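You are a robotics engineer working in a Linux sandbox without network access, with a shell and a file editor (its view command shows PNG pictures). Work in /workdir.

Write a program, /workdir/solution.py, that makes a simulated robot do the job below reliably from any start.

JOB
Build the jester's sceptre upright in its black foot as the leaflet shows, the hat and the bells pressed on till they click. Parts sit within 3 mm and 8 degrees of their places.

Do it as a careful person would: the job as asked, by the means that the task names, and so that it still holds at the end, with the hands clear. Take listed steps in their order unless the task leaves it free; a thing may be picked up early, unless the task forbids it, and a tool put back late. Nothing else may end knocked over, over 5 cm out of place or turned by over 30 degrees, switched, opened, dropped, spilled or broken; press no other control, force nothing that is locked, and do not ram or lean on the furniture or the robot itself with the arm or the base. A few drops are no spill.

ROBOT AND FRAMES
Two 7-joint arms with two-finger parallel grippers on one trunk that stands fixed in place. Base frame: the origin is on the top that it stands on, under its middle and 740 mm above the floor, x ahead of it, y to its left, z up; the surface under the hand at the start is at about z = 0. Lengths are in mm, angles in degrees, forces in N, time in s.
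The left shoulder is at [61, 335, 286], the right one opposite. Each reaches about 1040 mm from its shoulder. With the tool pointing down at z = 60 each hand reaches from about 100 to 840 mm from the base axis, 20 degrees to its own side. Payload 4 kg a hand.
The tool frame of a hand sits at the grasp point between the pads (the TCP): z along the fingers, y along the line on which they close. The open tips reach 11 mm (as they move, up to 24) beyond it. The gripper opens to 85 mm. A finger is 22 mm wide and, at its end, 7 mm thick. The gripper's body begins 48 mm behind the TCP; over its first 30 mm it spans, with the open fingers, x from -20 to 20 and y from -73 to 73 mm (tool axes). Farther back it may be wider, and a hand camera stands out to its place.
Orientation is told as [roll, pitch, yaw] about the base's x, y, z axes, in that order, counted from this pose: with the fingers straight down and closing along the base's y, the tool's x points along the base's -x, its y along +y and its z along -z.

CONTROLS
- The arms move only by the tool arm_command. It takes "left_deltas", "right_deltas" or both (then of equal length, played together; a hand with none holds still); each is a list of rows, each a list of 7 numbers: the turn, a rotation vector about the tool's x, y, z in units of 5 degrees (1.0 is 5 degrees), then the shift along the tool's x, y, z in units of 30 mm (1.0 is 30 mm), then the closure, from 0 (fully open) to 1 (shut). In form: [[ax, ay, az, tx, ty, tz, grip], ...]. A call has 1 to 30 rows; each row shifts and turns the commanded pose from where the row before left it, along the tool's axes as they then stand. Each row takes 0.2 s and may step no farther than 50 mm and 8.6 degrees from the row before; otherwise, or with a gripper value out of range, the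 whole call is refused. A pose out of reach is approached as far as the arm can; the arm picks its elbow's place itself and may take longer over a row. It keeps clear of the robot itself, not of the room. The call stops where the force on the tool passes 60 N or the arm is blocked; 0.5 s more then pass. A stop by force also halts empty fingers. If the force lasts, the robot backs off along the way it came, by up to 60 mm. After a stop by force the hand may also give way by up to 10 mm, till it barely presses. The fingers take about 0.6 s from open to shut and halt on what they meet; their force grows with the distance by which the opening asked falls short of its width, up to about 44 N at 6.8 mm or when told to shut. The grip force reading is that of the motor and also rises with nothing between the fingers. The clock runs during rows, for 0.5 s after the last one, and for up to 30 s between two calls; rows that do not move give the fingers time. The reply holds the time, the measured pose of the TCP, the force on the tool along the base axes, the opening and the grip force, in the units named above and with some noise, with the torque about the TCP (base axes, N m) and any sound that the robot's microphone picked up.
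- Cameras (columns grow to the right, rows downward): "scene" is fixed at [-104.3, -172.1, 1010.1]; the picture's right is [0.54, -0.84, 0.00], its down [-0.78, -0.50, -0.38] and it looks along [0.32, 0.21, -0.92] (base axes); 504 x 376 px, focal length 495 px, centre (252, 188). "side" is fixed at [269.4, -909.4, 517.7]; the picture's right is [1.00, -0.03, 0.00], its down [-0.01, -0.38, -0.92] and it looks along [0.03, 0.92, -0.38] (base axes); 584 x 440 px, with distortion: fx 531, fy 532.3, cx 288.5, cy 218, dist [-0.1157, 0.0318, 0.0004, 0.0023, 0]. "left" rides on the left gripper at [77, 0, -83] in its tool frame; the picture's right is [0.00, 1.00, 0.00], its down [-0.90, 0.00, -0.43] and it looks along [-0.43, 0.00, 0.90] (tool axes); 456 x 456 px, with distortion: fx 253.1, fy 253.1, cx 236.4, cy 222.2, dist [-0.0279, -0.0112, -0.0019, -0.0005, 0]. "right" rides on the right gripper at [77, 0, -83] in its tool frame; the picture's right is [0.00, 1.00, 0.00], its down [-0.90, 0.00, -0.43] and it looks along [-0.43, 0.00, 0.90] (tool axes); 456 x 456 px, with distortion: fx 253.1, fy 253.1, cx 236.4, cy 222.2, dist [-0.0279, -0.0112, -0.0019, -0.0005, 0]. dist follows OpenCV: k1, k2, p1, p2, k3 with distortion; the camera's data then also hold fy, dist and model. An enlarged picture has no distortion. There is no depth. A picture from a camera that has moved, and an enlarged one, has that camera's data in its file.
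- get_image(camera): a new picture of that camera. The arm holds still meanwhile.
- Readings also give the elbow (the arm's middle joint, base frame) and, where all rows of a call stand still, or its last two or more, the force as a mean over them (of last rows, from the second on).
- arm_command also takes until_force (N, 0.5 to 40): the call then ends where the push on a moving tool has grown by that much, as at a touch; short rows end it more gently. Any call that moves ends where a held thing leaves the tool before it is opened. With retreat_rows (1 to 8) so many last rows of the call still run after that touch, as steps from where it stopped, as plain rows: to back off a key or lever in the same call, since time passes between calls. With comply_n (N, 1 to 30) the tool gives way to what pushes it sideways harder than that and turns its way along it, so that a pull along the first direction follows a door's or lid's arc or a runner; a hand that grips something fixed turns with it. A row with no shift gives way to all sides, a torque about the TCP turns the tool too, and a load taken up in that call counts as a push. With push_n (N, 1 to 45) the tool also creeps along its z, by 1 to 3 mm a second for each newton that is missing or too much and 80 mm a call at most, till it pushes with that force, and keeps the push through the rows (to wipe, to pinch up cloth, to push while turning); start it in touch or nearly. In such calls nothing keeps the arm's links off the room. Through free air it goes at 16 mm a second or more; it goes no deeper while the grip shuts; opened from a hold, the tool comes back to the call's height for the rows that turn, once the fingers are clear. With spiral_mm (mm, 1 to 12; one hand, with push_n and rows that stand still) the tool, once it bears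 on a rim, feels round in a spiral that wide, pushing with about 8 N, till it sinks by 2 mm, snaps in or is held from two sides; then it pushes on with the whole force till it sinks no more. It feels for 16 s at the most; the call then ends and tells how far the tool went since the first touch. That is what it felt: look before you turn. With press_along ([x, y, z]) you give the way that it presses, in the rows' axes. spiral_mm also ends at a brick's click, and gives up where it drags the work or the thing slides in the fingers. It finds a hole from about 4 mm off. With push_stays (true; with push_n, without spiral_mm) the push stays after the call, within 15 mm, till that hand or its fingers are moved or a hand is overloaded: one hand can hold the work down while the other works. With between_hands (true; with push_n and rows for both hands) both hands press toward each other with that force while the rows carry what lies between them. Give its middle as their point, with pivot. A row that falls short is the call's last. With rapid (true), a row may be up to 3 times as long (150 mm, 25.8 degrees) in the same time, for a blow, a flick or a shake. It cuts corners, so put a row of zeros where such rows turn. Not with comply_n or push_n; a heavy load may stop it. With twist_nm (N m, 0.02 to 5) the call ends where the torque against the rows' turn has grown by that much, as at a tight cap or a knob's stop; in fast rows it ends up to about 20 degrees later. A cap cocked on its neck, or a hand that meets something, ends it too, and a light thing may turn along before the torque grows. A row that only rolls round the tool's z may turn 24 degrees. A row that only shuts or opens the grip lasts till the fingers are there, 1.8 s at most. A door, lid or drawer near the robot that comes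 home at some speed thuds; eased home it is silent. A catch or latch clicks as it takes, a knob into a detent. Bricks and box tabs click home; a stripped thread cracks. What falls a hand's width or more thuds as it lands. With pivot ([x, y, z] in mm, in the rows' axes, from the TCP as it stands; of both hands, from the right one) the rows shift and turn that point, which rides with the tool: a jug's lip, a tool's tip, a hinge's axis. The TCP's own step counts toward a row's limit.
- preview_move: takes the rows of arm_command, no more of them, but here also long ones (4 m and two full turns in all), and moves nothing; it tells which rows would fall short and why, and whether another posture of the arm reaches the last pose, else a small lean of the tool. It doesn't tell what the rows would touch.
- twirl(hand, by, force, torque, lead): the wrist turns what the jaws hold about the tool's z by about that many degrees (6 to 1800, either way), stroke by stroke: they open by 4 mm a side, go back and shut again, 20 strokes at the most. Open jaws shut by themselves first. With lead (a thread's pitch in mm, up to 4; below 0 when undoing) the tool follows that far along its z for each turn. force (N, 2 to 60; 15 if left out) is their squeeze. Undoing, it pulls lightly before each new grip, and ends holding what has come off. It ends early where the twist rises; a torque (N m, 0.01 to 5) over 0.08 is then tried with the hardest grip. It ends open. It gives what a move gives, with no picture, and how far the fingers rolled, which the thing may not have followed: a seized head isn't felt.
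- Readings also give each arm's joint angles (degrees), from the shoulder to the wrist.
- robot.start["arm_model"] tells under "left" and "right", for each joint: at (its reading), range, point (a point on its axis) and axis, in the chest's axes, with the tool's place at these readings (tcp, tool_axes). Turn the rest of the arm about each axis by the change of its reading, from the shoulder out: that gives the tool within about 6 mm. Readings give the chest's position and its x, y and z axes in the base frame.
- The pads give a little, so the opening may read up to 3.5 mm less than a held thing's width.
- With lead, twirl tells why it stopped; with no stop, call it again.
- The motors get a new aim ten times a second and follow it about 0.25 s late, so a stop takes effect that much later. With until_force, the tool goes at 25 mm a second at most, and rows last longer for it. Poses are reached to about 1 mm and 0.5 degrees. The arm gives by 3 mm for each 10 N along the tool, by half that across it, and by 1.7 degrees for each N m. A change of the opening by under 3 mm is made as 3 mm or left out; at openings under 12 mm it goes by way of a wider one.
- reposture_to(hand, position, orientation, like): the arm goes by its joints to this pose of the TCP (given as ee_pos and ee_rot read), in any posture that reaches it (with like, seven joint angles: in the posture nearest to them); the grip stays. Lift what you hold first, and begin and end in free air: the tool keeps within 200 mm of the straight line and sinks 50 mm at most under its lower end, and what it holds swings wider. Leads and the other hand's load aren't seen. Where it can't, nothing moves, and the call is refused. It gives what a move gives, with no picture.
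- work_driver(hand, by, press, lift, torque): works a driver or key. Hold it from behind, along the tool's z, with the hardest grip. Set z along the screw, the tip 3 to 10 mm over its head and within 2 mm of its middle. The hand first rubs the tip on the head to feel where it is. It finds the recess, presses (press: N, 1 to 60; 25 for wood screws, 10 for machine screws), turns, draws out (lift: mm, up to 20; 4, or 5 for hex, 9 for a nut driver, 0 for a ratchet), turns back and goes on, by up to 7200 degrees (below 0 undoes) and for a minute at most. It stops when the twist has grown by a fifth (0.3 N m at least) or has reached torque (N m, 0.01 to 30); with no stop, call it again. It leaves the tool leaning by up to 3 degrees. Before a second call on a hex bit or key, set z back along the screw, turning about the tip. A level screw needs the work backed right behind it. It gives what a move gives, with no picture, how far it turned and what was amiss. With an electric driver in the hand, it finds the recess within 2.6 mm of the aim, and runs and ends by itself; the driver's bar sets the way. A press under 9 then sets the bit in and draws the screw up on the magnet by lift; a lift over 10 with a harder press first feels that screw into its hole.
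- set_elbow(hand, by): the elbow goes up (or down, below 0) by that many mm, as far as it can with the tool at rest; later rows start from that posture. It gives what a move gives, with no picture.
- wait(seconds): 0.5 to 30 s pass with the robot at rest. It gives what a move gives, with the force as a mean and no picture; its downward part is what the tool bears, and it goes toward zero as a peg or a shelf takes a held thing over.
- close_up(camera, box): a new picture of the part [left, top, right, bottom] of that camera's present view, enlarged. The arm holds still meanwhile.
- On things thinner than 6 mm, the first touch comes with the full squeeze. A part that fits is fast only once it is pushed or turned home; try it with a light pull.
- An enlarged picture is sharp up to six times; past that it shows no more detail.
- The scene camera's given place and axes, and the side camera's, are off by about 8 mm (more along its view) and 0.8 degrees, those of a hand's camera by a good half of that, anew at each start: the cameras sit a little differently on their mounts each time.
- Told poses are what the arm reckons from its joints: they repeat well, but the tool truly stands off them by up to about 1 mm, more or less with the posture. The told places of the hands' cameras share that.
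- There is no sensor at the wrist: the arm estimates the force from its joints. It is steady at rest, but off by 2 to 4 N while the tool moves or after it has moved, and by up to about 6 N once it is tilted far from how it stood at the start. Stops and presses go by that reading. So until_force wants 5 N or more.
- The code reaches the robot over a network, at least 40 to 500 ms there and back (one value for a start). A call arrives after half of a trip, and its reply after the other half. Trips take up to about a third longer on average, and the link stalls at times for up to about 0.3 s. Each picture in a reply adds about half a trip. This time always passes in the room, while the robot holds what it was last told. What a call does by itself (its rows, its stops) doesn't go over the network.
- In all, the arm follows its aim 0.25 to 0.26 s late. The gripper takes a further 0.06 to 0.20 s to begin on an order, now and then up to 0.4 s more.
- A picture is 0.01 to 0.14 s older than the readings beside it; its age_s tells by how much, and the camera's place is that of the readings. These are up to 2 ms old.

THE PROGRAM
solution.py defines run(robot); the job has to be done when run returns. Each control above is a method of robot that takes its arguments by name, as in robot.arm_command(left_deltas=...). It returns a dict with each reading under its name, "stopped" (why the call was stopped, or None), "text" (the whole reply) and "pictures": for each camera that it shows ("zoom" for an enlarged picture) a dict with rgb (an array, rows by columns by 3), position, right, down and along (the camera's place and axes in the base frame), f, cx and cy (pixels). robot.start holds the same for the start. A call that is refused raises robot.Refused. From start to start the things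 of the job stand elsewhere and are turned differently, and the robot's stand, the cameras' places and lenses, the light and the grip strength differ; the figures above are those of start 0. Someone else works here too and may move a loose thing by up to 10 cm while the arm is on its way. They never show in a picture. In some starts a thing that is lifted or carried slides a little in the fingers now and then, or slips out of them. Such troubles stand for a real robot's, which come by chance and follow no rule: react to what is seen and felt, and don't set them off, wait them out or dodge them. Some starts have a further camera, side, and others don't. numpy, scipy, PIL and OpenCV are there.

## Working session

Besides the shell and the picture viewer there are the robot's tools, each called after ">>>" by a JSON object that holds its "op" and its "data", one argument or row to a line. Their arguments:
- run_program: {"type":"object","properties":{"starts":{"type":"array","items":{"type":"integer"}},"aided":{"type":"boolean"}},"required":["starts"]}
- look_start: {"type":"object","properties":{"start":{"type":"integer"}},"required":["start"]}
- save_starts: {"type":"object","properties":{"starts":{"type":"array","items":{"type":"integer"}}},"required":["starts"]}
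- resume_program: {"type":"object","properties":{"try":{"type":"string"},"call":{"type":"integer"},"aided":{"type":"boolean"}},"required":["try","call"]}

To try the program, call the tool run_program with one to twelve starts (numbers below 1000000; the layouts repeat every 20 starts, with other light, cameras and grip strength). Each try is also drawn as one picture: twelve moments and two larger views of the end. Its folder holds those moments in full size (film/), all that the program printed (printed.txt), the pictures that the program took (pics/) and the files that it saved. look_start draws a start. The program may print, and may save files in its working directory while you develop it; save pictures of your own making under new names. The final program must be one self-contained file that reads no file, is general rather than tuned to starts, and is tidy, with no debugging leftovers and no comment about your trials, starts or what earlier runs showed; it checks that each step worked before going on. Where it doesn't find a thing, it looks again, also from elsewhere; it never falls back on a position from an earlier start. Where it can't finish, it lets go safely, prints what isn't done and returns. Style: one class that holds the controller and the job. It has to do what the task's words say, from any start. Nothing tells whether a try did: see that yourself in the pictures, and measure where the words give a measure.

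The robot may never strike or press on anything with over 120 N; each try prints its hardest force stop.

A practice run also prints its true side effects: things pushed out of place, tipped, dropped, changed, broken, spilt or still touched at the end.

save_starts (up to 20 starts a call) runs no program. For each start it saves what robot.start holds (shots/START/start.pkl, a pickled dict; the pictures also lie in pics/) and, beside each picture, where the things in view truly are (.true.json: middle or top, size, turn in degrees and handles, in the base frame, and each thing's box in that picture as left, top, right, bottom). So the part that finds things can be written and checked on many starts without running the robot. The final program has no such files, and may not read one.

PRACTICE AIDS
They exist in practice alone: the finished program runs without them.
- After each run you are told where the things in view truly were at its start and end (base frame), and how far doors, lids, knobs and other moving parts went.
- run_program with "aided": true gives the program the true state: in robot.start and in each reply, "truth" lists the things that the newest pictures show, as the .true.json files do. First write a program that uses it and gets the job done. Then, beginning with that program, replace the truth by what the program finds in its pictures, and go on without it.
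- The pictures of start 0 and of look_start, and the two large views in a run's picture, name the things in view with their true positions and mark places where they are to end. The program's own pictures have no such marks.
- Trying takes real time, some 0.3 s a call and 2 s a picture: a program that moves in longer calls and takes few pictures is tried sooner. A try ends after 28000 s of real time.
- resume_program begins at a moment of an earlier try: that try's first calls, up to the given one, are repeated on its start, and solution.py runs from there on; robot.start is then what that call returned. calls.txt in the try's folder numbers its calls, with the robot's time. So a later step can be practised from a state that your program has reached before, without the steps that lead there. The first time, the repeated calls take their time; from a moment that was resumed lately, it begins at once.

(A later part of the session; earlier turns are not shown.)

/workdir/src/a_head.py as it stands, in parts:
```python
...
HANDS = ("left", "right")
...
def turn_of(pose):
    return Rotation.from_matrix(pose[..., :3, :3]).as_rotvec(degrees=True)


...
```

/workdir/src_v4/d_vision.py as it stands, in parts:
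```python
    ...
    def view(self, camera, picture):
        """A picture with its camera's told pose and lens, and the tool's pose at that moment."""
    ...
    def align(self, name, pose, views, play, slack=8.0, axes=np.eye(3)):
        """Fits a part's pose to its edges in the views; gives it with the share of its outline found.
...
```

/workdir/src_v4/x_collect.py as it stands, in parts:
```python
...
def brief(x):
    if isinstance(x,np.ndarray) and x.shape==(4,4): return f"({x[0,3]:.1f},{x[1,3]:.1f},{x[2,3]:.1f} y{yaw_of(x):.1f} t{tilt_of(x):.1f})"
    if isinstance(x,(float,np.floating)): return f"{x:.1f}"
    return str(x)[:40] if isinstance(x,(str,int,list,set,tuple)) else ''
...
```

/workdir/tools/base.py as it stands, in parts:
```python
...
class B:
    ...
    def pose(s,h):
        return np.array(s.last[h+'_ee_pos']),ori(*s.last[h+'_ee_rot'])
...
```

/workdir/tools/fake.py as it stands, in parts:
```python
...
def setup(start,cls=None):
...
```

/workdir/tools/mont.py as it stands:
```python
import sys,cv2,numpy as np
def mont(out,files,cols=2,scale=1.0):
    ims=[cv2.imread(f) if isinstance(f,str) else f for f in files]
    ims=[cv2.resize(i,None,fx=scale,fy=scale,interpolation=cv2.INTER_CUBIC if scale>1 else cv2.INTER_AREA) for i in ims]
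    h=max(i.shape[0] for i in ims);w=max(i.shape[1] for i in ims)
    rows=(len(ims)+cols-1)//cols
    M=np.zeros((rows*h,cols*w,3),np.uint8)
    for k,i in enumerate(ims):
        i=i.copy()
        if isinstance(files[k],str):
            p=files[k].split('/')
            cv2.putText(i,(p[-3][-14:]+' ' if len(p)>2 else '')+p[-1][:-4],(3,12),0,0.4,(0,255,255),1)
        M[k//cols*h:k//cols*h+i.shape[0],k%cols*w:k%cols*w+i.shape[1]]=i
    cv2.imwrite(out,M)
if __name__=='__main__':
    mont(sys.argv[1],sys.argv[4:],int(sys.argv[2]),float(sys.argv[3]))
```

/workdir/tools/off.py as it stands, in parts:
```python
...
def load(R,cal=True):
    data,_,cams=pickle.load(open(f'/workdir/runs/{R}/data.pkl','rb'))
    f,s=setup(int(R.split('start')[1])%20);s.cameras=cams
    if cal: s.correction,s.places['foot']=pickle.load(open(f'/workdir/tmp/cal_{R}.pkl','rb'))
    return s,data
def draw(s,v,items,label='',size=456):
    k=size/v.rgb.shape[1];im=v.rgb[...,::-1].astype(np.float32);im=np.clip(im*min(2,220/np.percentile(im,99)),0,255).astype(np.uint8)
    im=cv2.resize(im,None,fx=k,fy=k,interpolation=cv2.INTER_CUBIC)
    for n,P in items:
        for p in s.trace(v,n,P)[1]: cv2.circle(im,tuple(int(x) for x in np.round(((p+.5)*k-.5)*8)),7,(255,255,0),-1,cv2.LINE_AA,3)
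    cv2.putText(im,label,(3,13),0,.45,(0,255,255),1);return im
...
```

View /workdir/tmp/a.png

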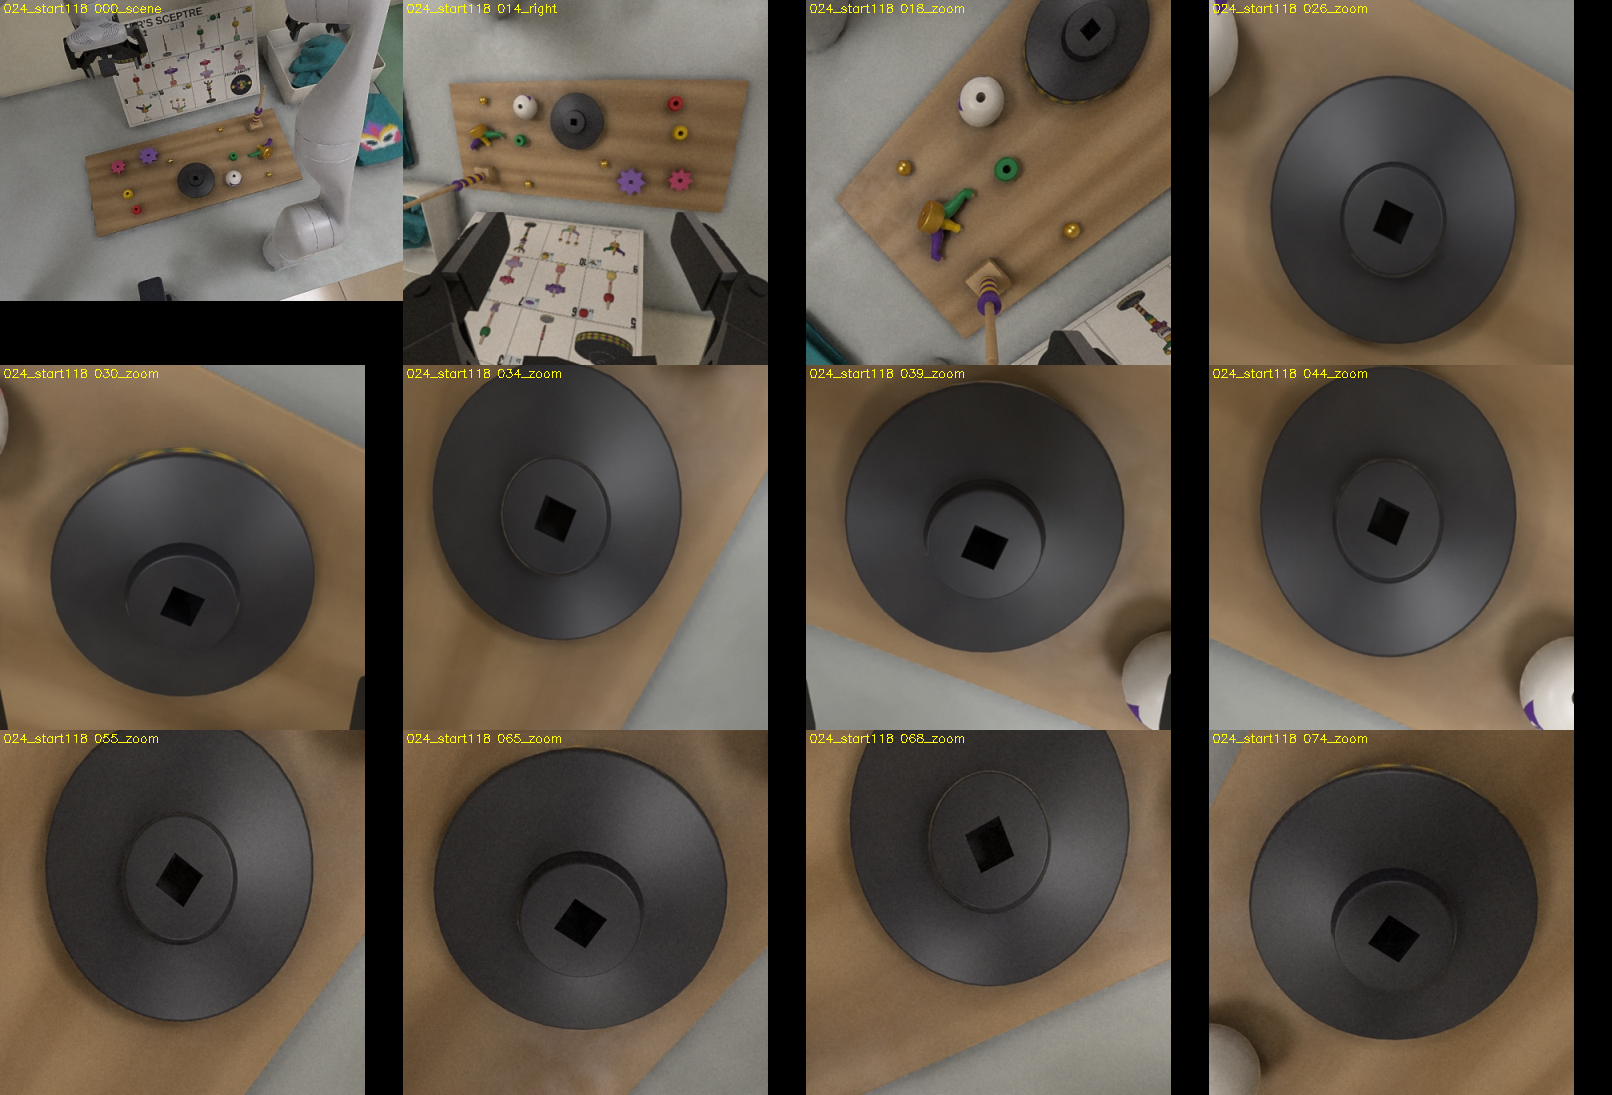

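```bash
cd /workdir; grep -n "close_up\|get_image" runs/024_start118/calls.txt | head -30 | cut -c1-200; cat runs/024_start118/pics/055_zoom.json; cat runs/024_start118/pics/014_right.json; cat src/a_head.py
```

```text
10:10 28.8 s get_image
13:13 33.5 s close_up
19:19 47.9 s close_up
22:22 51.5 s close_up
25:25 56.7 s close_up
29:29 63.6 s close_up
33:33 68.5 s close_up
41:41 91.3 s close_up
48:48 110.2 s close_up
51:51 113.8 s close_up
55:55 124.0 s close_up
58:58 127.6 s close_up
65:65 140.4 s get_image
68:68 144.8 s close_up
76:76 167.8 s close_up
79:79 171.4 s close_up
82:82 176.6 s close_up
86:86 183.6 s close_up
90:90 189.0 s close_up
97:97 208.9 s close_up
100:100 212.5 s close_up
103:103 216.1 s close_up
107:107 225.6 s close_up
110:110 229.3 s close_up
117:117 242.0 s get_image
120:120 246.4 s close_up
127:127 264.9 s close_up
130:130 268.5 s close_up
133:133 273.8 s close_up
137:137 280.8 s close_up
{"position": [294.6, -168.3, 310.7], "right": [-0.8227, -0.5684, -0.0012], "down": [-0.5119, 0.7399, 0.4364], "along": [-0.2472, 0.3597, -0.8997], "f": 766.9, "cx": 230.4, "cy": 617.0, "age_s": 0.088}{"position": [279.5, -60.6, 422.0], "right": [-0.0154, 0.9797, -0.1998], "down": [0.9606, 0.07, 0.2691], "along": [0.2776, -0.1878, -0.9421], "f": 253.1, "cx": 236.4, "cy": 222.2, "fy": 253.1, "dist": [-0.0279, -0.0112, -0.0019, -0.0005, 0], "model": "radial", "age_s": 0.09}"""Builds the jester's sceptre in its foot.

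The hand cameras are calibrated on the foot. Each part is then found by its colour,
measured by its outline, gripped, measured again in the fingers, set on and checked
by sight; the hat and the bells are pressed until their click is heard.

Lengths are in mm and angles in degrees. Poses are 4 x 4 matrices in the base
frame. A part's frame sits at the middle of its underside with z along its hole
and is unturned when the part stands as the leaflet shows it: the face toward
the robot, the purple horn to the left.
"""
from contextlib import suppress
from itertools import product
from types import SimpleNamespace

import cv2
import numpy as np
from scipy import ndimage, optimize
from scipy.spatial.transform import Rotation

HANDS = ("left", "right")
BEADS = ("green bead", "yellow bead", "red bead")
RUFFS = ("lilac ruff", "pink ruff")
BELLS = ("bell 1", "bell 2", "bell 3")
ROUND = (*BEADS, "head", *BELLS)
ORDER = ("stick", *BEADS, *RUFFS, "head", "hat", *BELLS)
UP = np.array([0.0, 0.0, 1.0])
DOWN = np.diag([-1.0, 1.0, -1.0, 1.0])

BOARD_TOP = 11.0
BOARD_HALF = np.array([120.0, 290.0])
OPEN = 85.0
PALM_DEPTH = 45.0
TRAVEL_HEIGHT = 325.0
READY = np.array([40.0, 15, 0, 95, 0, 70, 0])
ATTEMPTS = 6
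HARDEST_PRESS = 50.0

# A tint is log(red / green) + i log(blue / green); a hue is its angle, tolerance and least strength.
WOOD = 0.21 - 0.27j
HUES = {"red": (0, 12, 0.5), "pink": (25, 13, 0.45), "purple": (60, 21, 0.3),
        "green": (212, 32, 0.3), "gold": (283, 16, 0.62)}


def frame(position=(0, 0, 0), turn=(0, 0, 0)):
    """The pose with this position and rotation vector."""
    pose = np.eye(4)
    pose[:3, :3] = cv2.Rodrigues(np.radians(np.asarray(turn, float)))[0]
    pose[:3, 3] = position
    return pose


def upright(position=(0, 0, 0), yaw=0.0):
    return frame(position, (0, 0, yaw))


def moved(pose, shift):
    return frame(shift) @ pose


def turned(pose, turn, pivot):
    return frame(pivot, turn) @ moved(pose, -np.asarray(pivot))


def inverse(pose):
    return np.linalg.inv(pose)


def apply(pose, points):
    return np.asarray(points, float) @ pose[:3, :3].T + pose[:3, 3]


def turn_of(pose):
    return Rotation.from_matrix(pose[..., :3, :3]).as_rotvec(degrees=True)


def length(vectors):
    return np.linalg.norm(vectors, axis=-1)


def unit(vectors):
    return vectors / np.maximum(length(vectors), 1e-9)[..., None]


def wrap(angle, period=360.0):
    return (angle + period / 2) % period - period / 2


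def fan(span, step=3):
    """Evenly spaced angles to either side of zero."""
    return range(-span, span + 1, step)


def heading(angle):
    """Level unit vectors at these bearings."""
    angle = np.radians(angle)
    return np.stack([np.cos(angle), np.sin(angle), np.zeros_like(angle)], -1)


def bearing(vector):
    return np.degrees(np.arctan2(vector[..., 1], vector[..., 0]))


def swing_to(axis):
    """The shortest turn that takes the vertical to this axis."""
    angle = np.degrees(np.arctan2(length(axis[:2]), axis[2]))
    return heading(bearing(axis) + 90) * angle


def tilt_of(pose):
    return length(swing_to(pose[:3, 2]))


def yaw_of(pose):
    return bearing((frame(turn=-swing_to(pose[:3, 2])) @ pose)[:3, 0])


def finger_reach(gap):
    """How far the fingertips stand beyond the TCP at this opening."""
    return np.interp(gap, [0, 26, 44, 58, 72, OPEN], [24.7, 24.6, 22.9, 20.4, 16.4, 11.5])


def gripper_boxes(gap):
    """Boxes round the fingers, the body and the cameras: (low, high) in the tool frame."""
    tip, side = finger_reach(gap), gap / 2
    finger = [[(-11, side, tip - 7), (11, side + 7.5, tip)],
              [(-11, side, tip - 38), (11, side + 16, tip - 7)],
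              [(-19, side, tip - 60), (19, side + 31, tip - 36)],
              [(-20, side, -90), (20, max(66, side + 31), tip - 58)]]
    mirrored = [[(a[0], -b[1], a[2]), (b[0], -a[1], b[2])] for a, b in finger]
    body = [[(-20, -45, -78), (20, 45, -48)], [(-42, -42, -300), (42, 42, -78)],
            [(40, -20, -130), (107, 20, -75)], [(0, -46, -168), (85, 46, -135)]]
    return np.array(finger + mirrored + body, float)
```

```bash
cd /workdir; cat src/b_shapes.py
```

```text
def ring(z, radius, y=0.0):
    """Points and tangents along a level circle."""
    angles = np.linspace(0, 360, int(np.clip(7 * radius, 24, 110)), endpoint=False)
    return np.c_[radius * heading(angles) + (0, y, z), heading(angles + 90)]


def border(corners, z, count=10):
    """Points and tangents along a level polygon."""
    corners = np.c_[corners, np.full(len(corners), z)]
    sides = np.roll(corners, -1, 0) - corners
    return np.concatenate([np.c_[corners + share * sides, unit(sides)] for share in np.linspace(0.12, 0.88, count)])


def star(outer, inner):
    return (np.tile([outer, inner], 8)[:, None] * heading(np.arange(16) * 22.5))[:, :2]


def square(side):
    return np.array([(1, 1), (-1, 1), (-1, -1), (1, -1)]) * side / 2


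def column(low, high, radius, top_radius=None, y=0.0):
    return np.array([0, y, low]), np.array([0, y, high]), radius, top_radius or radius


def ball_ring(count, radius, z, size):
    return [(*(radius * heading(angle) + z * UP), size) for angle in np.arange(count) * 360 / count]


def shape(middle, size, balls, edges, cones=(), globes=(), prisms=(), width=None):
    """A part as cones, cut globes and prisms with its sharp edges, and balls that enclose it."""
    return SimpleNamespace(middle=middle * UP, size=size, width=width, balls=np.array(balls, float),
                           edges=np.concatenate(edges), cones=cones, globes=globes, prisms=prisms)


def ruff_shape(outer, inner):
    corners = star(outer, inner)
    return shape(3.5, 2 * outer, ball_ring(8, outer - 5, 3.5, 5) + ball_ring(6, inner - 7, 3.5, 7),
                 [border(corners, 7), border(corners, 0), ring(7, 4.3), ring(0, 4.3)],
                 prisms=[(corners, 0, 7)], width=2 * outer)


def mask_edges():
    """Points and tangents along the mask that is painted on the head."""
    around = heading(np.linspace(0, 360, 15))[:, :2]
    rim = np.concatenate([np.linspace(a, b, 12, endpoint=False) for a, b in zip(MASK, MASK[1:])])
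    lines = []
    for curve, side in product((rim, (26, 9.5) + around * (11.5, 7), (26, 10) + around * (4.3, 5.5)), (-1, 1)):
        level, rise, _ = heading(curve[:, 1]).T[..., None]
        points = 21.8 * (level * heading(180 + side * curve[:, 0]) + rise * UP) + 19 * UP
        lines.append(np.c_[points, unit(np.gradient(points, axis=0))])
    return np.concatenate(lines)


def hat_shape():
    cones = [column(1, 14, 17.9), column(14, 18, 17.9, 14.9), column(14, 26, 10, 6.7), column(26, 39.3, 6.7, 4.2)]
    edges = [ring(0, 16.8), ring(1, 17.9), ring(14, 17.9), ring(18, 14.9), ring(0, 4.2)]
    balls = ball_ring(8, 10, 9, 9) + [(0, 0, 28, 8)]
    for _, y, z in PEGS:
        cones += [column(z - 4.7, z, 4.9, y=y), column(z, z + 4.3, 2.2, y=y)]
        edges += [ring(z, 4.9, y), ring(z, 2.2, y), ring(z + 4.3, 2.2, y)]
        balls.append((0, y, z - 1, 7))
    for side in (-1, 1):
        spine = np.array([(7, 18.4, 9), (20, 26.1, 6.4), (38, 31.5, 4)]) * (side, 1, 1)
        cones += [(np.r_[0, a[:2]], np.r_[0, b[:2]], a[2], b[2]) for a, b in zip(spine, spine[1:])]
        balls += [(0, 17 * side, 24, 8), (0, 29 * side, 29, 7)]
    return shape(20, 96, balls, edges, cones, width=36)


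def spot(colour, z, inner, outer):
    """Marks of a round patch: one ring that shows the colour and one round it that does not."""
    circle = heading(np.arange(0, 360, 30))
    return [(colour, 1, inner * circle + z * UP), (colour, -1, outer * circle + z * UP)]


MOUNT = frame((77, 0, -83.4), (0, -25.5, 0)) @ upright(yaw=90)
MASK = [(0, 17.5), (68, 31), (52, 0)]
PEGS = np.array([(0, 0, 44.0), (0, 40, 39.0), (0, -40, 39.0)])
PEG_LENGTH = 5.4
STICK_LENGTH = 204.0
FOOT_HEIGHT = 30.0
SOCKET_FLOOR = 10.0
SEATS = {"green bead": 90.0, "yellow bead": 105.6, "red bead": 121.4, "lilac ruff": 137.3,
         "pink ruff": 144.3, "head": 151.2, "hat": 191.0}
TIP_EDGES = [ring(188, 4), ring(202.6, 3), ring(204.2, 2.05)]
TIP_CONES = [column(170, 188, 4), column(188, 202.6, 3)]
SHAPES = {
    "foot": shape(25, 104, ball_ring(24, 44, 8, 9) + ball_ring(12, 28, 12, 10) + [(0, 0, 14, 20)],
                  [border(square(12.5), 30, 30), ring(29.1, 19.7), ring(22.1, 22), ring(14.4, 51.9)],
                  [column(0, 14.4, 51.9), column(22.1, 29.1, 22, 19.7)]),
    "stand": shape(12, 50, ball_ring(8, 13, 12, 14), [border(square(36), 24)]),
    "stick": shape(102, 204, np.r_[np.linspace((0, 0, 7, 8), (0, 0, 85, 12), 10),
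                                   np.linspace((0, 0, 95, 5), (0, 0, 200, 5), 16)],
                   [ring(20, 9), ring(90, 11), ring(90, 4), *TIP_EDGES],
                   [column(20, 85, 9), column(85, 90, 11), column(90, 170, 4), *TIP_CONES], width=8),
    "tip": shape(196, 40, [(0, 0, 196, 9)], TIP_EDGES, TIP_CONES),
    "handle": shape(150, 110, [(0, 0, 0, 9), (0, 0, 90, 11)], [ring(20, 9), ring(90, 11), ring(90, 4)],
                    [column(20, 85, 9), column(85, 90, 11), column(90, 140, 4)]),
    "tenon": shape(1, 40, [(0, 0, 0, 9)], [border(square(11.8), 1.2, 40)], [column(20, 40, 9)],
                   prisms=[(square(11.8), 1.2, 20)]),
    "lilac ruff": ruff_shape(29.1, 19.2),
    "pink ruff": ruff_shape(23.1, 15.25),
    "head": shape(19, 44, [(0, 0, 19, 22)], [ring(38, 4.45), ring(0, 4.45), mask_edges()],
                  globes=[(19.1, 21.85, 0, 38)], width=44),
    "hat": hat_shape(),
    **dict.fromkeys(BEADS, shape(8, 26, [(0, 0, 8, 13)], [ring(z, r) for z in (0, 16) for r in (4.45, 10.25)],
                                 globes=[(8, 12.9, 0, 16)], width=26)),
    **dict.fromkeys(BELLS, shape(7, 17, [(0, 0, 7, 8.5)],
                                 [ring(0, 4.6), ring(0, 2.5), ring(6.15, 8.4), ring(7.35, 8.4)],
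                                 globes=[(7, 8.4, 0, 16)], width=17)),
}
SHAPES.update({f"ball of {name}": shape(part.middle[2], part.size, part.balls, [np.empty((0, 6))],
                                        globes=[(*part.globes[0][:2], -99, 99)])
               for name, part in SHAPES.items() if name in ROUND})
MARKS = {
    "foot": [("black", 0.3, ring(18, 44)[::6, :3]), ("black", 0.1, ring(25, 20)[::12, :3]),
             ("wood", 0.6, ring(5, 66)[::5, :3])],
    "stick": spot("purple", 90, 8, 17),
    "lilac ruff": spot("purple", 7, 15, 35),
    "pink ruff": spot("pink", 7, 12, 29),
    "head": spot("white", 23, 14, 30),
    "hat": [("gold", 0.25, ring(8, 12)[::7, :3]), ("gold", 0.15, np.linspace((0, 0, 28), (0, 0, 40), 5)),
            ("purple", 0.3, np.linspace((0, 18, 25), (0, 38, 32), 8)),
            ("green", 0.3, np.linspace((0, -18, 25), (0, -38, 32), 8))],
    "green bead": spot("green", 9, 10, 19),
    "red bead": spot("red", 9, 10, 19),
    "yellow bead": spot("gold", 9, 11, 19),
    **dict.fromkeys(BELLS, spot("gold", 8, 5, 12.5)),
}


def resting_poses(name):
    """The ways in which a part may rest over a point of the board."""
    if name == "hat":
        ways = np.eye(4), frame(22.2 * UP, (0, 113.5, 0)), frame(22.2 * UP, (0, -113.5, 0))
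        return [[upright(yaw=yaw) @ way for yaw in range(0, 360, 8)] for way in ways]
    return [[frame((8 if name in RUFFS else 4 if name == "stick" else 0) * UP)]]


def is_inside(part, points):
    """Which points, in the part's frame, lie within its body."""
    inside, z = np.zeros(points.shape[:-1], bool), points[..., 2]
    for a, b, first, last in part.cones:
        along, height = (points - a) @ unit(b - a), length(b - a)
        aside = length(points - a - along[..., None] * unit(b - a))
        inside |= (along > 0.05) & (along < height - 0.05) & (aside < first + (last - first) * along / height - 0.1)
    for middle, radius, low, high in part.globes:
        inside |= (length(points - middle * UP) < radius - 0.05) & (z > low + 0.05) & (z < high - 0.05)
    for corners, low, high in part.prisms:
        sector = ((bearing(points) - bearing(corners[0])) // (360 / len(corners))).astype(int) % len(corners)
        side, offset = (np.roll(corners, -1, 0) - corners)[sector], points[..., :2] - corners[sector]
        depth = (side[..., 0] * offset[..., 1] - side[..., 1] * offset[..., 0]) / length(side)
        inside |= (depth > 0.1) & (z > low + 0.05) & (z < high - 0.05)
    return inside


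def outline(part, eye):
    """Points and tangents of the edges and contours seen from this place, in the part's frame."""
    lines = [part.edges]
    for a, b, first, last in part.cones:
        axis = unit(b - a)
        aside = eye - a - (eye - a) @ axis * axis
        facing = (first + (last - first) * (eye - a) @ axis / length(b - a)) / max(length(aside), 1e-6)
        for side in (-1, 1) if abs(facing) < 0.97 else ():
            out = facing * unit(aside) + side * np.sqrt(1 - facing ** 2) * np.cross(axis, unit(aside))
            start, run = a + first * out, b - a + (last - first) * out
            count = int(np.clip(length(np.cross(run, unit(eye - a))), 1, 20))
            shares = (np.arange(count) + 0.5) / count
            lines.append(np.c_[start + np.outer(shares, run), np.tile(unit(run), (count, 1))])
    for middle, radius, low, high in part.globes:
        sight = eye - middle * UP
        forward = radius ** 2 / length(sight)
        circle, facing = ring(forward, np.sqrt(radius ** 2 - forward ** 2)), frame(middle * UP, swing_to(sight))
        circle = np.c_[apply(facing, circle[:, :3]), circle[:, 3:] @ facing[:3, :3].T]
        lines.append(circle[(circle[:, 2] > low) & (circle[:, 2] < high)])
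    lines = np.concatenate(lines)
    steps = np.r_[0.7, 1.5, np.arange(2.5, part.size, 2.0)]
    rays = lines[:, None, :3] + steps[:, None] * unit(eye - lines[:, :3])[:, None]
    return lines[~is_inside(part, rays).any(1)]


class SceptreBuilder:
    """Drives both arms and their cameras through the leaflet's steps."""

    def __init__(self, robot):
        self.robot = robot
        self.reply = robot.start
        self.arms = robot.start["arm_model"]
        self.offset = {hand: np.zeros(3) for hand in HANDS}
        self.aim = {hand: self.tool(hand) for hand in HANDS}
        self.closure = dict.fromkeys(HANDS, 0.0)
        self.cameras = {name: self.view(name, robot.start["pictures"][name]) for name in HANDS}
        self.correction = {name: np.eye(4) for name in self.cameras}
        self.calibrated = set()
        self.board = None
        self.places = {}
        self.built = []
        self.finished = []
        self.upset = set()
        self.held = None
        self.at_work = None
        self.clicked = False
        self.setbacks = {hand: [] for hand in HANDS}
        self.dice = np.random.default_rng(0)
```

```bash
cd /workdir; export OMP_NUM_THREADS=1 OPENBLAS_NUM_THREADS=1; cat > tmp/c118.py <<'EOF'
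exec(open('/workdir/tools/off.py').read())
import json
f,s=setup(18)
def pic(n,cam):
    j=json.load(open(f'runs/024_start118/pics/{n}.json'));j['rgb']=cv2.imread(f'runs/024_start118/pics/{n}.png')[...,::-1].copy()
    return s.view(cam,j)
print('foot',s.places['foot'][:3,3])
foot=s.places['foot'];ims=[]
for cam,ns in (('left','026 030 034 039 044'),('right','055 065 068 074 077')):
    for n in ns.split():
        v=pic(n+'_zoom',cam)
        P,sc=s.align('foot',foot,[v],(9,9,5,.5,.5,3),22)
        P2,sc2=s.align('foot',P,[v],(9,9,5,.5,.5,3),5)
        P3,sc3=s.align('foot',P2,[v],(9,9,5,.5,.5,3),5)
        print(n,brief(P),round(sc,2),brief(P2),round(sc2,2),brief(P3),round(sc3,2), 'cam-frame',((P3-foot)[:3,3]@v.pose[:3,:3]).round(1))
        ims.append(draw(s,v,[('foot',P)],f'{n} {sc:.2f}',380))
mont('tmp/a.png',ims,5,1.0)
EOF
python3 tmp/c118.py
```

```text
foot [ 298. -170.   11.]
026 (293.9,-169.1,13.0 y-0.1 t0.3) 1.0 (293.9,-169.1,13.0 y-0.1 t0.4) 1.0 (294.0,-169.1,13.0 y-0.1 t0.4) 1.0 cam-frame [ 2.5 -2.1 -3.2]
030 (293.5,-170.0,14.0 y-0.2 t0.5) 0.89 (293.6,-170.0,13.9 y-0.3 t0.7) 0.88 (293.6,-169.9,13.9 y-0.3 t0.8) 0.88 cam-frame [ 1.8 -2.3 -4.3]
034 (296.2,-170.1,12.9 y-0.2 t0.4) 0.99 (296.2,-170.1,12.9 y-0.2 t0.5) 0.99 (296.2,-170.0,12.9 y-0.2 t0.6) 0.99 cam-frame [ 1.7  1.4 -1.4]
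039 (296.2,-166.6,13.4 y-0.2 t0.3) 0.96 (296.1,-166.6,13.5 y-0.3 t0.6) 0.97 (296.0,-166.7,13.4 y-0.3 t0.8) 0.96 cam-frame [-3.9  1.4 -2. ]
044 (295.8,-166.4,12.6 y-0.1 t0.3) 0.97 (295.8,-166.4,12.7 y-0.1 t0.4) 0.98 (295.7,-166.4,12.7 y-0.1 t0.5) 0.98 cam-frame [-4.2  1.2 -1.3]
055 (305.0,-179.5,23.3 y-0.2 t0.2) 0.94 (305.1,-179.6,23.9 y-0.2 t0.5) 0.98 (305.2,-179.7,23.9 y-0.2 t0.6) 0.98 cam-frame [ -0.4  -5.2 -16.9]
065 (301.6,-174.7,12.7 y-0.1 t0.0) 0.29 (304.2,-178.6,23.0 y-0.2 t0.3) 0.93 (304.3,-178.6,23.1 y-0.2 t0.4) 0.94 cam-frame [ -0.3  -4.3 -15.6]
068 (307.8,-174.9,12.2 y-0.2 t0.0) 0.31 (307.6,-174.0,24.1 y-0.2 t0.4) 0.94 (307.7,-174.0,24.3 y-0.2 t0.6) 0.98 cam-frame [ -0.6  -3.8 -16.5]
074 (291.0,-162.8,20.6 y-0.1 t0.2) 0.67 (290.2,-161.8,23.0 y-0.1 t0.2) 0.93 (290.1,-161.7,23.0 y-0.1 t0.4) 0.93 cam-frame [ -1.8  -5.  -15.7]
077 (289.4,-160.7,14.2 y-0.1 t0.1) 0.35 (289.0,-160.5,23.9 y-0.2 t0.3) 0.98 (289.0,-160.4,24.0 y-0.2 t0.5) 0.98 cam-frame [ -2.   -6.2 -17.4]
```

View /workdir/tmp/a.png

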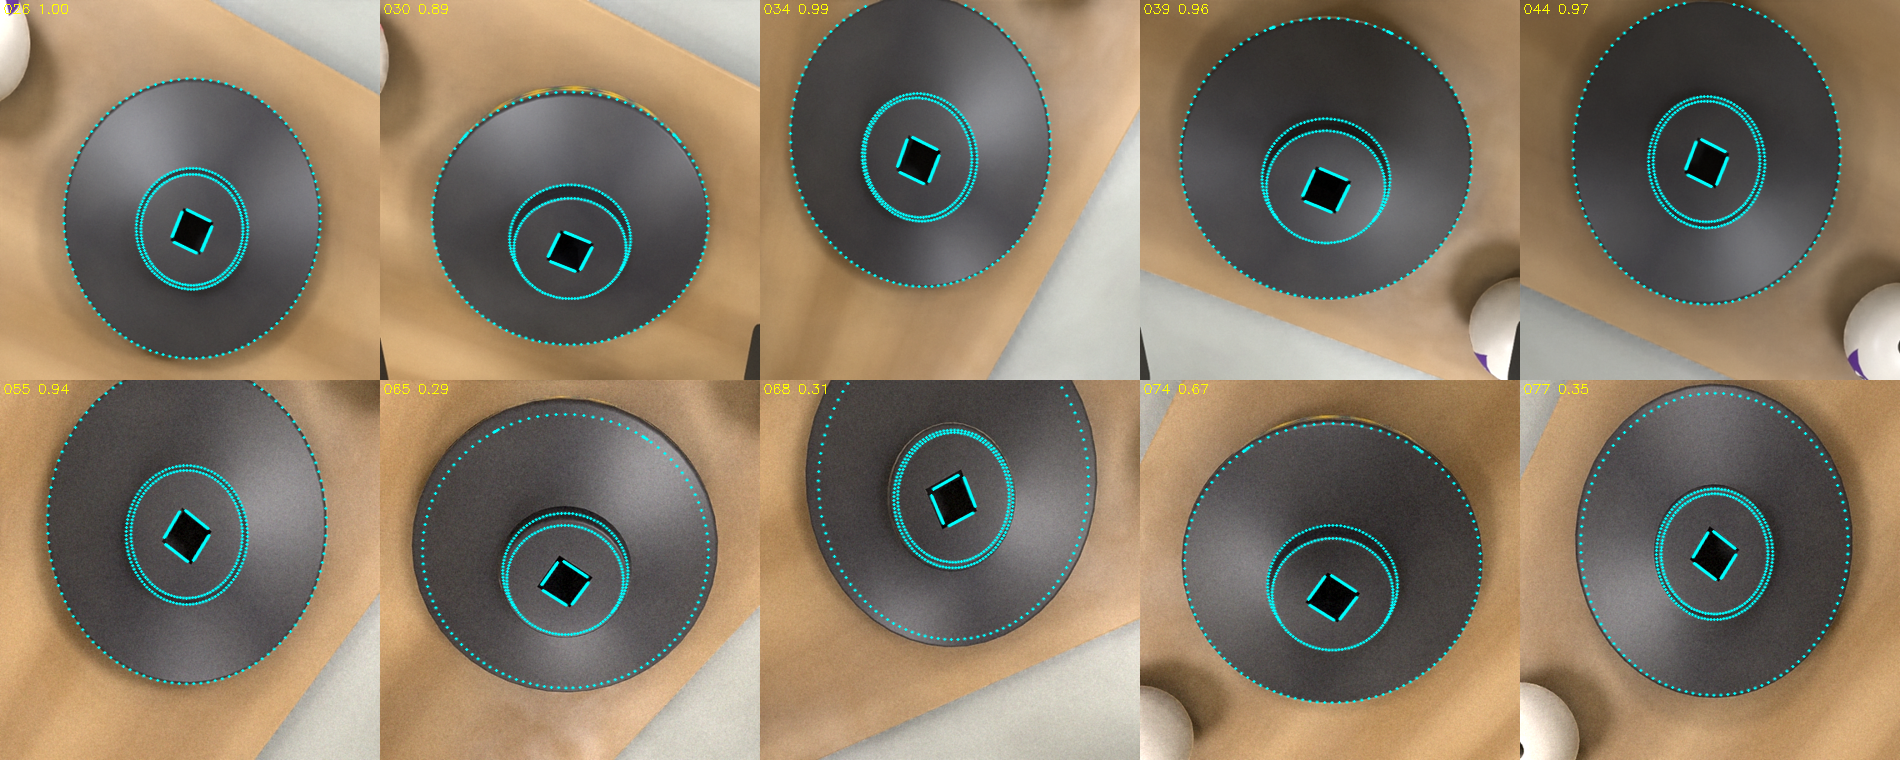

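```bash
cd /workdir; export OMP_NUM_THREADS=1 OPENBLAS_NUM_THREADS=1
cat > tmp/cors.py <<'EOF'
exec(open('/workdir/tools/off.py').read())
A=[]
for p in sorted(glob.glob('runs/01[34]_*/data.pkl')+glob.glob('runs/022_*/data.pkl')):
    data,_,cams=pickle.load(open(p,'rb'))
    for h in HANDS:
        C=data[-1][5][h];A.append(np.r_[C[:3,3],turn_of(C)])
A=np.array(A);print(len(A));print('mean',A.mean(0));print('sd',A.std(0));print('min',A.min(0));print('max',A.max(0));print(np.sort(A[:,2]).round(0))
EOF
python3 tmp/cors.py; cat src/c_motion.py
```

```text
64
mean [ 0.19 -0.56  0.54  0.07 -0.01  0.01]
sd [2.9  2.51 5.87 0.2  0.14 0.21]
min [ -5.51  -8.49 -13.1   -0.47  -0.34  -0.47]
max [10.84  4.83 15.78  0.54  0.36  0.46]
[-13. -11. -10.  -8.  -8.  -7.  -7.  -6.  -6.  -6.  -6.  -5.  -5.  -4.  -4.  -4.  -4.  -3.  -3.  -3.  -3.  -2.  -1.  -1.  -1.  -1.  -1.  -1.  -1.  -1.  -0.   1.   1.   1.   1.   1.   1.   1.   2.
   2.   4.   4.   4.   4.   4.   5.   5.   5.   5.   5.   5.   5.   6.   6.   6.   6.   7.   7.   8.   9.   9.  11.  14.  16.]
    # ---- Readings and plain moves ----

    def tool(self, hand):
        """The measured pose of the TCP, reckoned as the hand's camera reckons its own."""
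        turn = Rotation.from_euler("xyz", self.reply[hand + "_ee_rot"], degrees=True)
        return frame(self.reply[hand + "_ee_pos"] + self.offset[hand], turn.as_rotvec(degrees=True)) @ DOWN

    def gap(self, hand):
        return self.reply[hand + "_finger_gap"]

    def force(self, hand):
        return np.array(self.reply[hand + "_wrist_force"])

    def joints(self, hand):
        return np.array(self.reply[hand + "_joint angles"])

    def note(self, reply):
        """Keeps a reply's readings and any click that it reports."""
        self.reply = reply
        for line in reply["text"].splitlines():
            if line.startswith("heard") and ("snap" in line or "click" in line):
                self.clicked = True

    def rows(self, hand, poses):
        steps = [inverse(a) @ b for a, b in zip([self.aim[hand], *poses], poses)]
        return [[*map(float, turn_of(step) / 5), *map(float, step[:3, 3] / 30), self.closure[hand]]
                for step in steps]

    def play(self, hand, poses, **options):
        """Takes the tool through closely spaced poses; False if it was stopped on the way."""
        for first in range(0, len(poses), 30):
            batch = poses[first:first + 30]
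            self.note(self.robot.arm_command(**{hand + "_deltas": self.rows(hand, batch)}, **options))
            stopped = bool(self.reply["stopped"]) or "out of reach" in self.reply["text"]
            miss = inverse(batch[-1]) @ self.tool(hand)
            astray = length(miss[:3, 3]) > 1.8 or length(turn_of(miss)) > 0.9
            self.aim[hand] = self.tool(hand) if stopped or astray else batch[-1]
            if stopped:
                return False
        return True

    def slide(self, hand, goal, step=15.0, **options):
        """Moves straight to a pose; False if it was stopped on the way."""
        start = self.aim[hand]
        change = inverse(start) @ goal
        shift, turn = change[:3, 3], turn_of(change)
        count = int(max(length(shift) / step, length(turn) / 6)) + 1
        poses = [start @ frame(shift * share, turn * share) for share in np.arange(1, count + 1) / count]
        return self.play(hand, poses + [goal], **options)

    def settle(self, hand, goal, within=0.35):
        """Works the measured pose close to the goal against the joints' friction."""
        for _ in range(6):
            now = self.tool(hand)
            shift, turn = goal[:3, 3] - now[:3, 3], turn_of(goal @ inverse(now))
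            point = self.held.grasp[:3, 3] if self.holds(hand) else (0, 0, 20)
            miss = (apply(goal, point) - apply(now, point)) * (1, 1, 0.5)
            if length(miss) < within and length(turn) < 0.6:
                break
            turn = turn * 0.6 * (length(turn) > 0.3)
            shift = apply(goal, point) - apply(turned(now, turn, now[:3, 3]), point)
            self.slide(hand, moved(turned(self.aim[hand], turn, now[:3, 3]), 0.7 * shift))
        self.aim[hand] = goal

    def set_jaws(self, hand, gap):
        closure = float(np.clip(1 - gap / OPEN, 0, 1))
        if abs(closure - self.closure[hand]) > 0.005:
            self.closure[hand] = closure
            self.play(hand, [self.aim[hand]] * 2)

    def holds(self, hand):
        return self.held is not None and self.held.hand == hand

    # ---- What the arms can reach and what they would touch ----

    def kinematics(self, hand, angles):
        """Tool poses, joint places and joint axes for rows of joint angles."""
        model = self.arms[hand]
        chain = np.tile(frame(self.reply["chest position"]), (len(angles), 1, 1))
        places, axes = [], []
        for point, axis, zero, angle in zip(model["point"], model["axis"], model["at"], angles.T):
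            places.append(chain[:, :3, :3] @ point + chain[:, :3, 3])
            axes.append(chain[:, :3, :3] @ axis)
            link = np.tile(np.eye(4), (len(angles), 1, 1))
            link[:, :3, :3] = Rotation.from_rotvec(np.outer(angle - zero, axis), degrees=True).as_matrix()
            link[:, :3, 3] = point - link[:, :3, :3] @ point
            chain = chain @ link
        tool = frame(model["tcp"])
        tool[:3, :3] = np.transpose(model["tool_axes"])
        return chain @ tool, np.stack(places, 1), np.stack(axes, 1)

    def stand(self, hand):
        """Where the arm's first axis meets the table."""
        return np.array(self.arms[hand]["point"][0]) * (1, 1, 0)

    def to_polar(self, hand, pose):
        """A tool pose as radius and bearing from the arm's stand, height, swing and yaw."""
        offset, flipped = pose[:3, 3] - self.stand(hand), pose @ DOWN
        return np.array([length(offset[:2]), bearing(offset), offset[2],
                         *swing_to(flipped[:3, 2])[:2], yaw_of(flipped)])

    def from_polar(self, hand, polar):
        poses = np.tile(np.eye(4), (len(polar), 1, 1))
        swing = Rotation.from_rotvec(polar[:, 3:] * (1, 1, 0), degrees=True)
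        poses[:, :3, :3] = (swing * Rotation.from_rotvec(polar[:, 3:] * UP, degrees=True)).as_matrix()
        poses[:, :3, 3] = self.stand(hand) + polar[:, :1] * heading(polar[:, 1]) + polar[:, 2:3] * UP
        return poses @ DOWN

    def rehearse(self, hand, angles, paths, elbow_up=False):
        """Follows polar paths with the least joint motion, as the arm does, or with the elbow kept up.

        Gives each path's strain (0 is easy, over 100 is out of reach) and its joint places.
        """
        angles = np.tile(angles, (len(paths), 1))
        low, high = np.transpose(self.arms[hand]["range"])
        comfort = np.array([30, 20, 30, 8, 30, 20, 35])
        strain, trace = np.zeros(len(paths)), []
        for polar in np.swapaxes(paths, 0, 1):
            goal = self.from_polar(hand, polar)
            for _ in range(3):
                pose, places, axes = self.kinematics(hand, angles)
                miss = np.c_[(goal - pose)[:, :3, 3] / 300, np.radians(turn_of(goal @ inverse(pose)))]
                moves = np.concatenate([np.cross(axes, pose[:, None, :3, 3] - places) / 300, axes], 2)
                moves[:, 2] *= not elbow_up
                weights = np.linalg.solve(np.swapaxes(moves, 1, 2) @ moves + 1e-3 * np.eye(6), miss[..., None])
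                angles = angles + np.clip(np.degrees(moves @ weights)[..., 0], -25, 25)
            room = np.minimum(angles - low, high - angles)
            now = 60 * np.sum(np.maximum(1 - room / comfort, 0) ** 2, 1)
            now += 60 * np.maximum(1 - np.abs(angles[:, 5]) / 20, 0) + np.maximum(35 - angles[:, 3], 0)
            now += 0.7 * np.maximum(np.abs(angles[:, 2]) - 60, 0)
            strain = np.maximum(strain, now * min(len(trace) / 4, 1) ** 2
                                + 1000 * ((length(miss) > 0.02) | (room.min(1) < -0.5)))
            trace.append(places)
        return (strain + now) / 2, np.stack(trace, 1)

    def strain(self, hand, poses):
        """How hard each pose is to reach from the arm's usual posture, its links' room and setbacks counted."""
        start = self.to_polar(hand, self.kinematics(hand, READY[None])[0][0])
        goals = np.array([self.to_polar(hand, pose) for pose in poses])
        goals[:, 5] = start[5] + wrap(goals[:, 5] - start[5])
        other_way = goals.copy()
        other_way[:, 5] -= 360 * np.sign(goals[:, 5] - start[5])
        shares = np.linspace(0, 1, 13)[1:, None]
        paths = start + shares * (np.r_[goals, other_way] - start)[:, None]
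        strain, places = self.rehearse(hand, READY, paths, elbow_up=True)
        strain += 4 * np.maximum(30 - self.link_room(places[:, -1], self.obstacles(hand)), 0)
        strain = strain.reshape(2, -1).min(0)
        for failed in self.setbacks[hand]:
            strain += 50 * ((length((poses - failed)[:, :2, 3]) < 40) & (length(turn_of(poses @ inverse(failed))) < 25))
        return strain

    def obstacles(self, hand, ignore=()):
        """Balls (x, y, z, radius) round the parts, the camera pole and the other arm where it rests."""
        balls = [[(10, 0, 50, 65), (20, 0, 95, 55)], np.linspace((10, 0, 120, 35), (-120, 0, 600, 35), 14)]
        for name, pose in self.places.items():
            if name not in ignore and not (self.held and self.held.name == name):
                balls.append(self.balls(name, pose))
        other = HANDS[hand == "left"]
        tool, places, _ = self.kinematics(other, self.joints(other)[None])
        corners = [self.stand(other), *places[0, [1, 3, 5]], apply(tool[0], (0, 0, -50))]
        if self.at_work != other:
            balls += [np.linspace([*a, 55], [*b, 55], 10) for a, b in zip(corners, corners[1:])]
        balls.append(np.linspace([*self.stand(hand), 50], [*self.stand(hand) + 300 * UP, 55], 8))
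        return np.concatenate(balls)

    @staticmethod
    def balls(name, pose):
        balls = SHAPES[name].balls
        return np.c_[apply(pose, balls[:, :3]), balls[:, 3]]

    def surroundings_room(self, points):
        """Distance from the leaflet leaning behind the board and from what stands beside it.

        Until the board is found, the hands keep high and near.
        """
        if self.board is None:
            return np.minimum(points[..., 2] - 240, 570 - points[..., 0])
        x, y, z = np.moveaxis(points - self.board, -1, 0)
        behind = np.minimum((BOARD_HALF[0] + 20 + 0.67 * z - x) * 0.83, BOARD_HALF[0] + 235 - x)
        beside = np.maximum(BOARD_HALF[1] + 40 - np.abs(y), z - np.where(x > 90, 115, 50))
        return np.minimum(behind, beside)

    def link_room(self, places, balls):
        """Free room round the forearm and wrist, for rows of joint places."""
        points = np.concatenate([np.linspace(places[:, 3], places[:, 5], 8, axis=1),
                                 np.linspace(places[:, 5], places[:, 6], 5, axis=1)], 1)
        room = (length(points[:, :, None] - balls[:, :3]) - balls[:, 3]).min(2)
        return np.minimum(room, np.minimum(self.surroundings_room(points), points[..., 2])).min(1) - 48

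    def hand_room(self, pose, gap, balls):
        """Free room round the gripper; its bulky parts count as 4 mm larger."""
        boxes = gripper_boxes(gap)
        local = apply(inverse(pose), balls[:, :3])[:, None]
        outside = np.maximum(boxes[:, 0] - local, local - boxes[:, 1])
        room = length(np.maximum(outside, 0)) + np.minimum(outside.max(2), 0) - balls[:, 3:]
        picks = np.indices((2, 2, 2)).reshape(3, -1).T
        corners = apply(pose, boxes[:, picks, np.arange(3)])
        bulky = boxes[:, 1, 0] > 11
        return min((room - 4 * bulky).min(), self.surroundings_room(corners).min(),
                   corners[bulky, :, 2].min() - BOARD_TOP)

    def room(self, hand, pose, balls):
        """Free room round the gripper as it is now and round the part that it carries."""
        room = self.hand_room(pose, self.gap(hand), balls)
        if self.holds(hand):
            load = self.balls(self.held.name, pose @ self.held.grasp)[:, None]
            room = min(room, (length(load[..., :3] - balls[:, :3]) - load[..., 3] - balls[:, 3]).min(),
                       self.surroundings_room(load[..., :3]).min() - 10, load[..., 2].min() - BOARD_TOP)
        return room

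    def easiest(self, hand, poses, costs, least_room=8.0, ignore=()):
        """The pose with the least cost, strain and want of room."""
        poses, costs, balls = np.array(poses), np.array(costs, float), self.obstacles(hand, ignore)
        best, lowest = None, 250.0
        for batch in np.array_split(np.argsort(costs), len(costs) // 48 + 1):
            if len(batch) == 0 or costs[batch[0]] > lowest:
                break
            room = np.array([self.room(hand, pose, balls) for pose in poses[batch]])
            total = costs[batch] + self.strain(hand, poses[batch]) + np.maximum(20 - room, 0)
            total[room < least_room] = np.inf
            if total.min() < lowest:
                best, lowest = poses[batch[total.argmin()]], total.min()
        if best is None:
            raise RuntimeError(f"the {hand} hand has no room there")
        return best

    # ---- Moves through free air ----

    def routes(self, hand, goal, scatter):
        """Polar paths to a pose, turning either way round: direct, or over the top by scattered corners."""
        start, end = self.to_polar(hand, self.aim[hand]), self.to_polar(hand, goal)
        near = start[5] + wrap(end[5] - start[5])
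        routes = []
        for end[5] in (near, near - 360 * np.sign(near - start[5])):
            routes.append(np.array([start, end]))
            for height in np.unique(np.maximum([0, 170, TRAVEL_HEIGHT, TRAVEL_HEIGHT + 60], max(start[2], end[2]))):
                reach = np.sqrt(max(705 ** 2 - (height + 25) ** 2, 400 ** 2))
                first, last = (np.r_[min(polar[0], reach), polar[1], height, polar[3:]] for polar in (start, end))
                half = (first + last) / 2
                for middle in (half, np.r_[330, half[1:]], np.r_[330, first[1:]], np.r_[330, last[1:]],
                               np.r_[first[:3], last[3:]], np.r_[last[:3], first[3:]],
                               np.r_[last[:3], 0, 0, last[5]], np.r_[first[:3], 0, 0, first[5]]):
                    shake = scatter * self.dice.normal(0, (50, 7, 30, 5, 5, 20), (3, 6))
                    routes.append(np.array([start, *(shake + [first, middle, last]), end]))
        return [self.pace(route) for route in routes]

    @staticmethod
    def pace(corners):
        """Splits a polar route into rows that start and end gently."""
        path = []
        for a, b in zip(corners, corners[1:]):
            change = b - a
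            way = length(change[:3] * (1, np.radians(max(a[0], b[0])), 1))
            rows = max(way / 42, (length(change[3:5]) + abs(change[5])) / 8)
            if rows > 1e-3:
                speeds = np.r_[0.4, np.ones(int(np.ceil(max(rows - 0.8, 0)))), 0.4]
                path.extend(a + np.outer(np.cumsum(speeds) / speeds.sum(), change))
        return np.array(path + [corners[-1]])

    def find_route(self, hand, goal):
        """A short, easy route that keeps clear of everything, as poses; None if there is none."""
        balls, start = self.obstacles(hand), self.to_polar(hand, self.aim[hand])
        ends = [(pose[:2, 3], self.room(hand, pose, balls) - 1.5) for pose in (self.aim[hand], goal)]
        best, lowest = None, 300.0
        for scatter in (0, 0.5, 1, 1, 1.5):
            paths = self.routes(hand, goal, scatter)
            coarse = np.array([path[np.linspace(0, len(path) - 1, 30).round().astype(int)] for path in paths])
            strain, places = self.rehearse(hand, self.joints(hand), coarse)
            costs = strain + [len(path) for path in paths]
            for index in np.argsort(costs, kind="stable"):
                if costs[index] >= lowest:
                    break
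                links = self.link_room(places[index], balls)
                cost = costs[index] + 3 * max(min(25, links[0], links[-1]) - links.min(), 0) + max(20 - links[-1], 0)
                if cost >= lowest or links.min() < min(5, links[0] - 1) or strain[index] > 100:
                    continue
                path = np.repeat(np.r_[[start], paths[index]], 2, 0)
                squeeze = 0.0
                for pose in self.from_polar(hand, (path[2:] + path[1:-1]) / 2):
                    room = self.room(hand, pose, balls)
                    wanted = min(16, *(free + 0.03 * length(pose[:2, 3] - end) for end, free in ends))
                    squeeze = max(squeeze, 8 * (wanted - room) if room >= min(wanted, 5) else np.inf)
                    if cost + squeeze >= lowest:
                        break
                else:
                    if self.previewed(hand, self.from_polar(hand, coarse[index])):
                        best, lowest = list(self.from_polar(hand, paths[index])), cost + squeeze
            if best is not None and lowest < len(best) + strain.min() + 25:
                break
        return best

    def previewed(self, hand, poses):
        """Whether the robot itself expects to reach all these poses."""
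        return "short" not in self.robot.preview_move(**{hand + "_deltas": self.rows(hand, poses)})["text"]

    def travel(self, hand, goal):
        """Takes the tool to a pose in free air, the other arm out of the way and the elbow up."""
        other = HANDS[hand == "left"]
        if self.at_work == other:
            self.park(other)
        poses = self.find_route(hand, goal) if abs(self.joints(hand)[2]) < 75 else None
        if poses is None:
            self.park(hand)
            poses = self.find_route(hand, goal)
        self.at_work = hand
        if poses is None or not self.play(hand, poses):
            self.setbacks[hand].append(goal)
            raise RuntimeError(f"the {hand} hand " + ("was stopped on its way" if poses else "finds no clear way"))
        if abs(np.prod(np.sin(np.radians(self.joints(hand)[1:3])))) > 0.2:
            self.note(self.robot.set_elbow(hand=hand, by=200))
            self.aim[hand] = self.tool(hand)

    def park(self, hand):
        """Swings the arm out to its own side and restores its usual posture there."""
        side = 1 if hand == "left" else -1
        yaw = yaw_of(self.aim[hand] @ DOWN) - bearing(self.aim[hand][:3, 3] - self.stand(hand))
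        for out, turn in product((55, 25, 0), (np.clip(yaw % 360, 70, 290), 180)):
            polar = np.array([[370, angle, TRAVEL_HEIGHT + 30, 0, 0, angle + turn]
                              for angle in (out * side, 55 * side)])
            reached, home = self.from_polar(hand, polar)
            poses = self.find_route(hand, reached)
            if poses is not None:
                break
        if poses is None or not self.play(hand, poses):
            raise RuntimeError(f"the {hand} hand cannot draw back")
        self.at_work = None
        posture = np.array([-55.0, 10, 0, 90, 0, 80, side * (180 - turn)])
        if np.abs(self.joints(hand) - posture).max() > 25:
            self.note(self.robot.reposture_to(hand=hand, position=home[:3, 3].tolist(), like=posture.tolist(),
                                              orientation=[0.0, 0.0, float(wrap(polar[1, 5]))]))
            self.aim[hand] = self.tool(hand)
```

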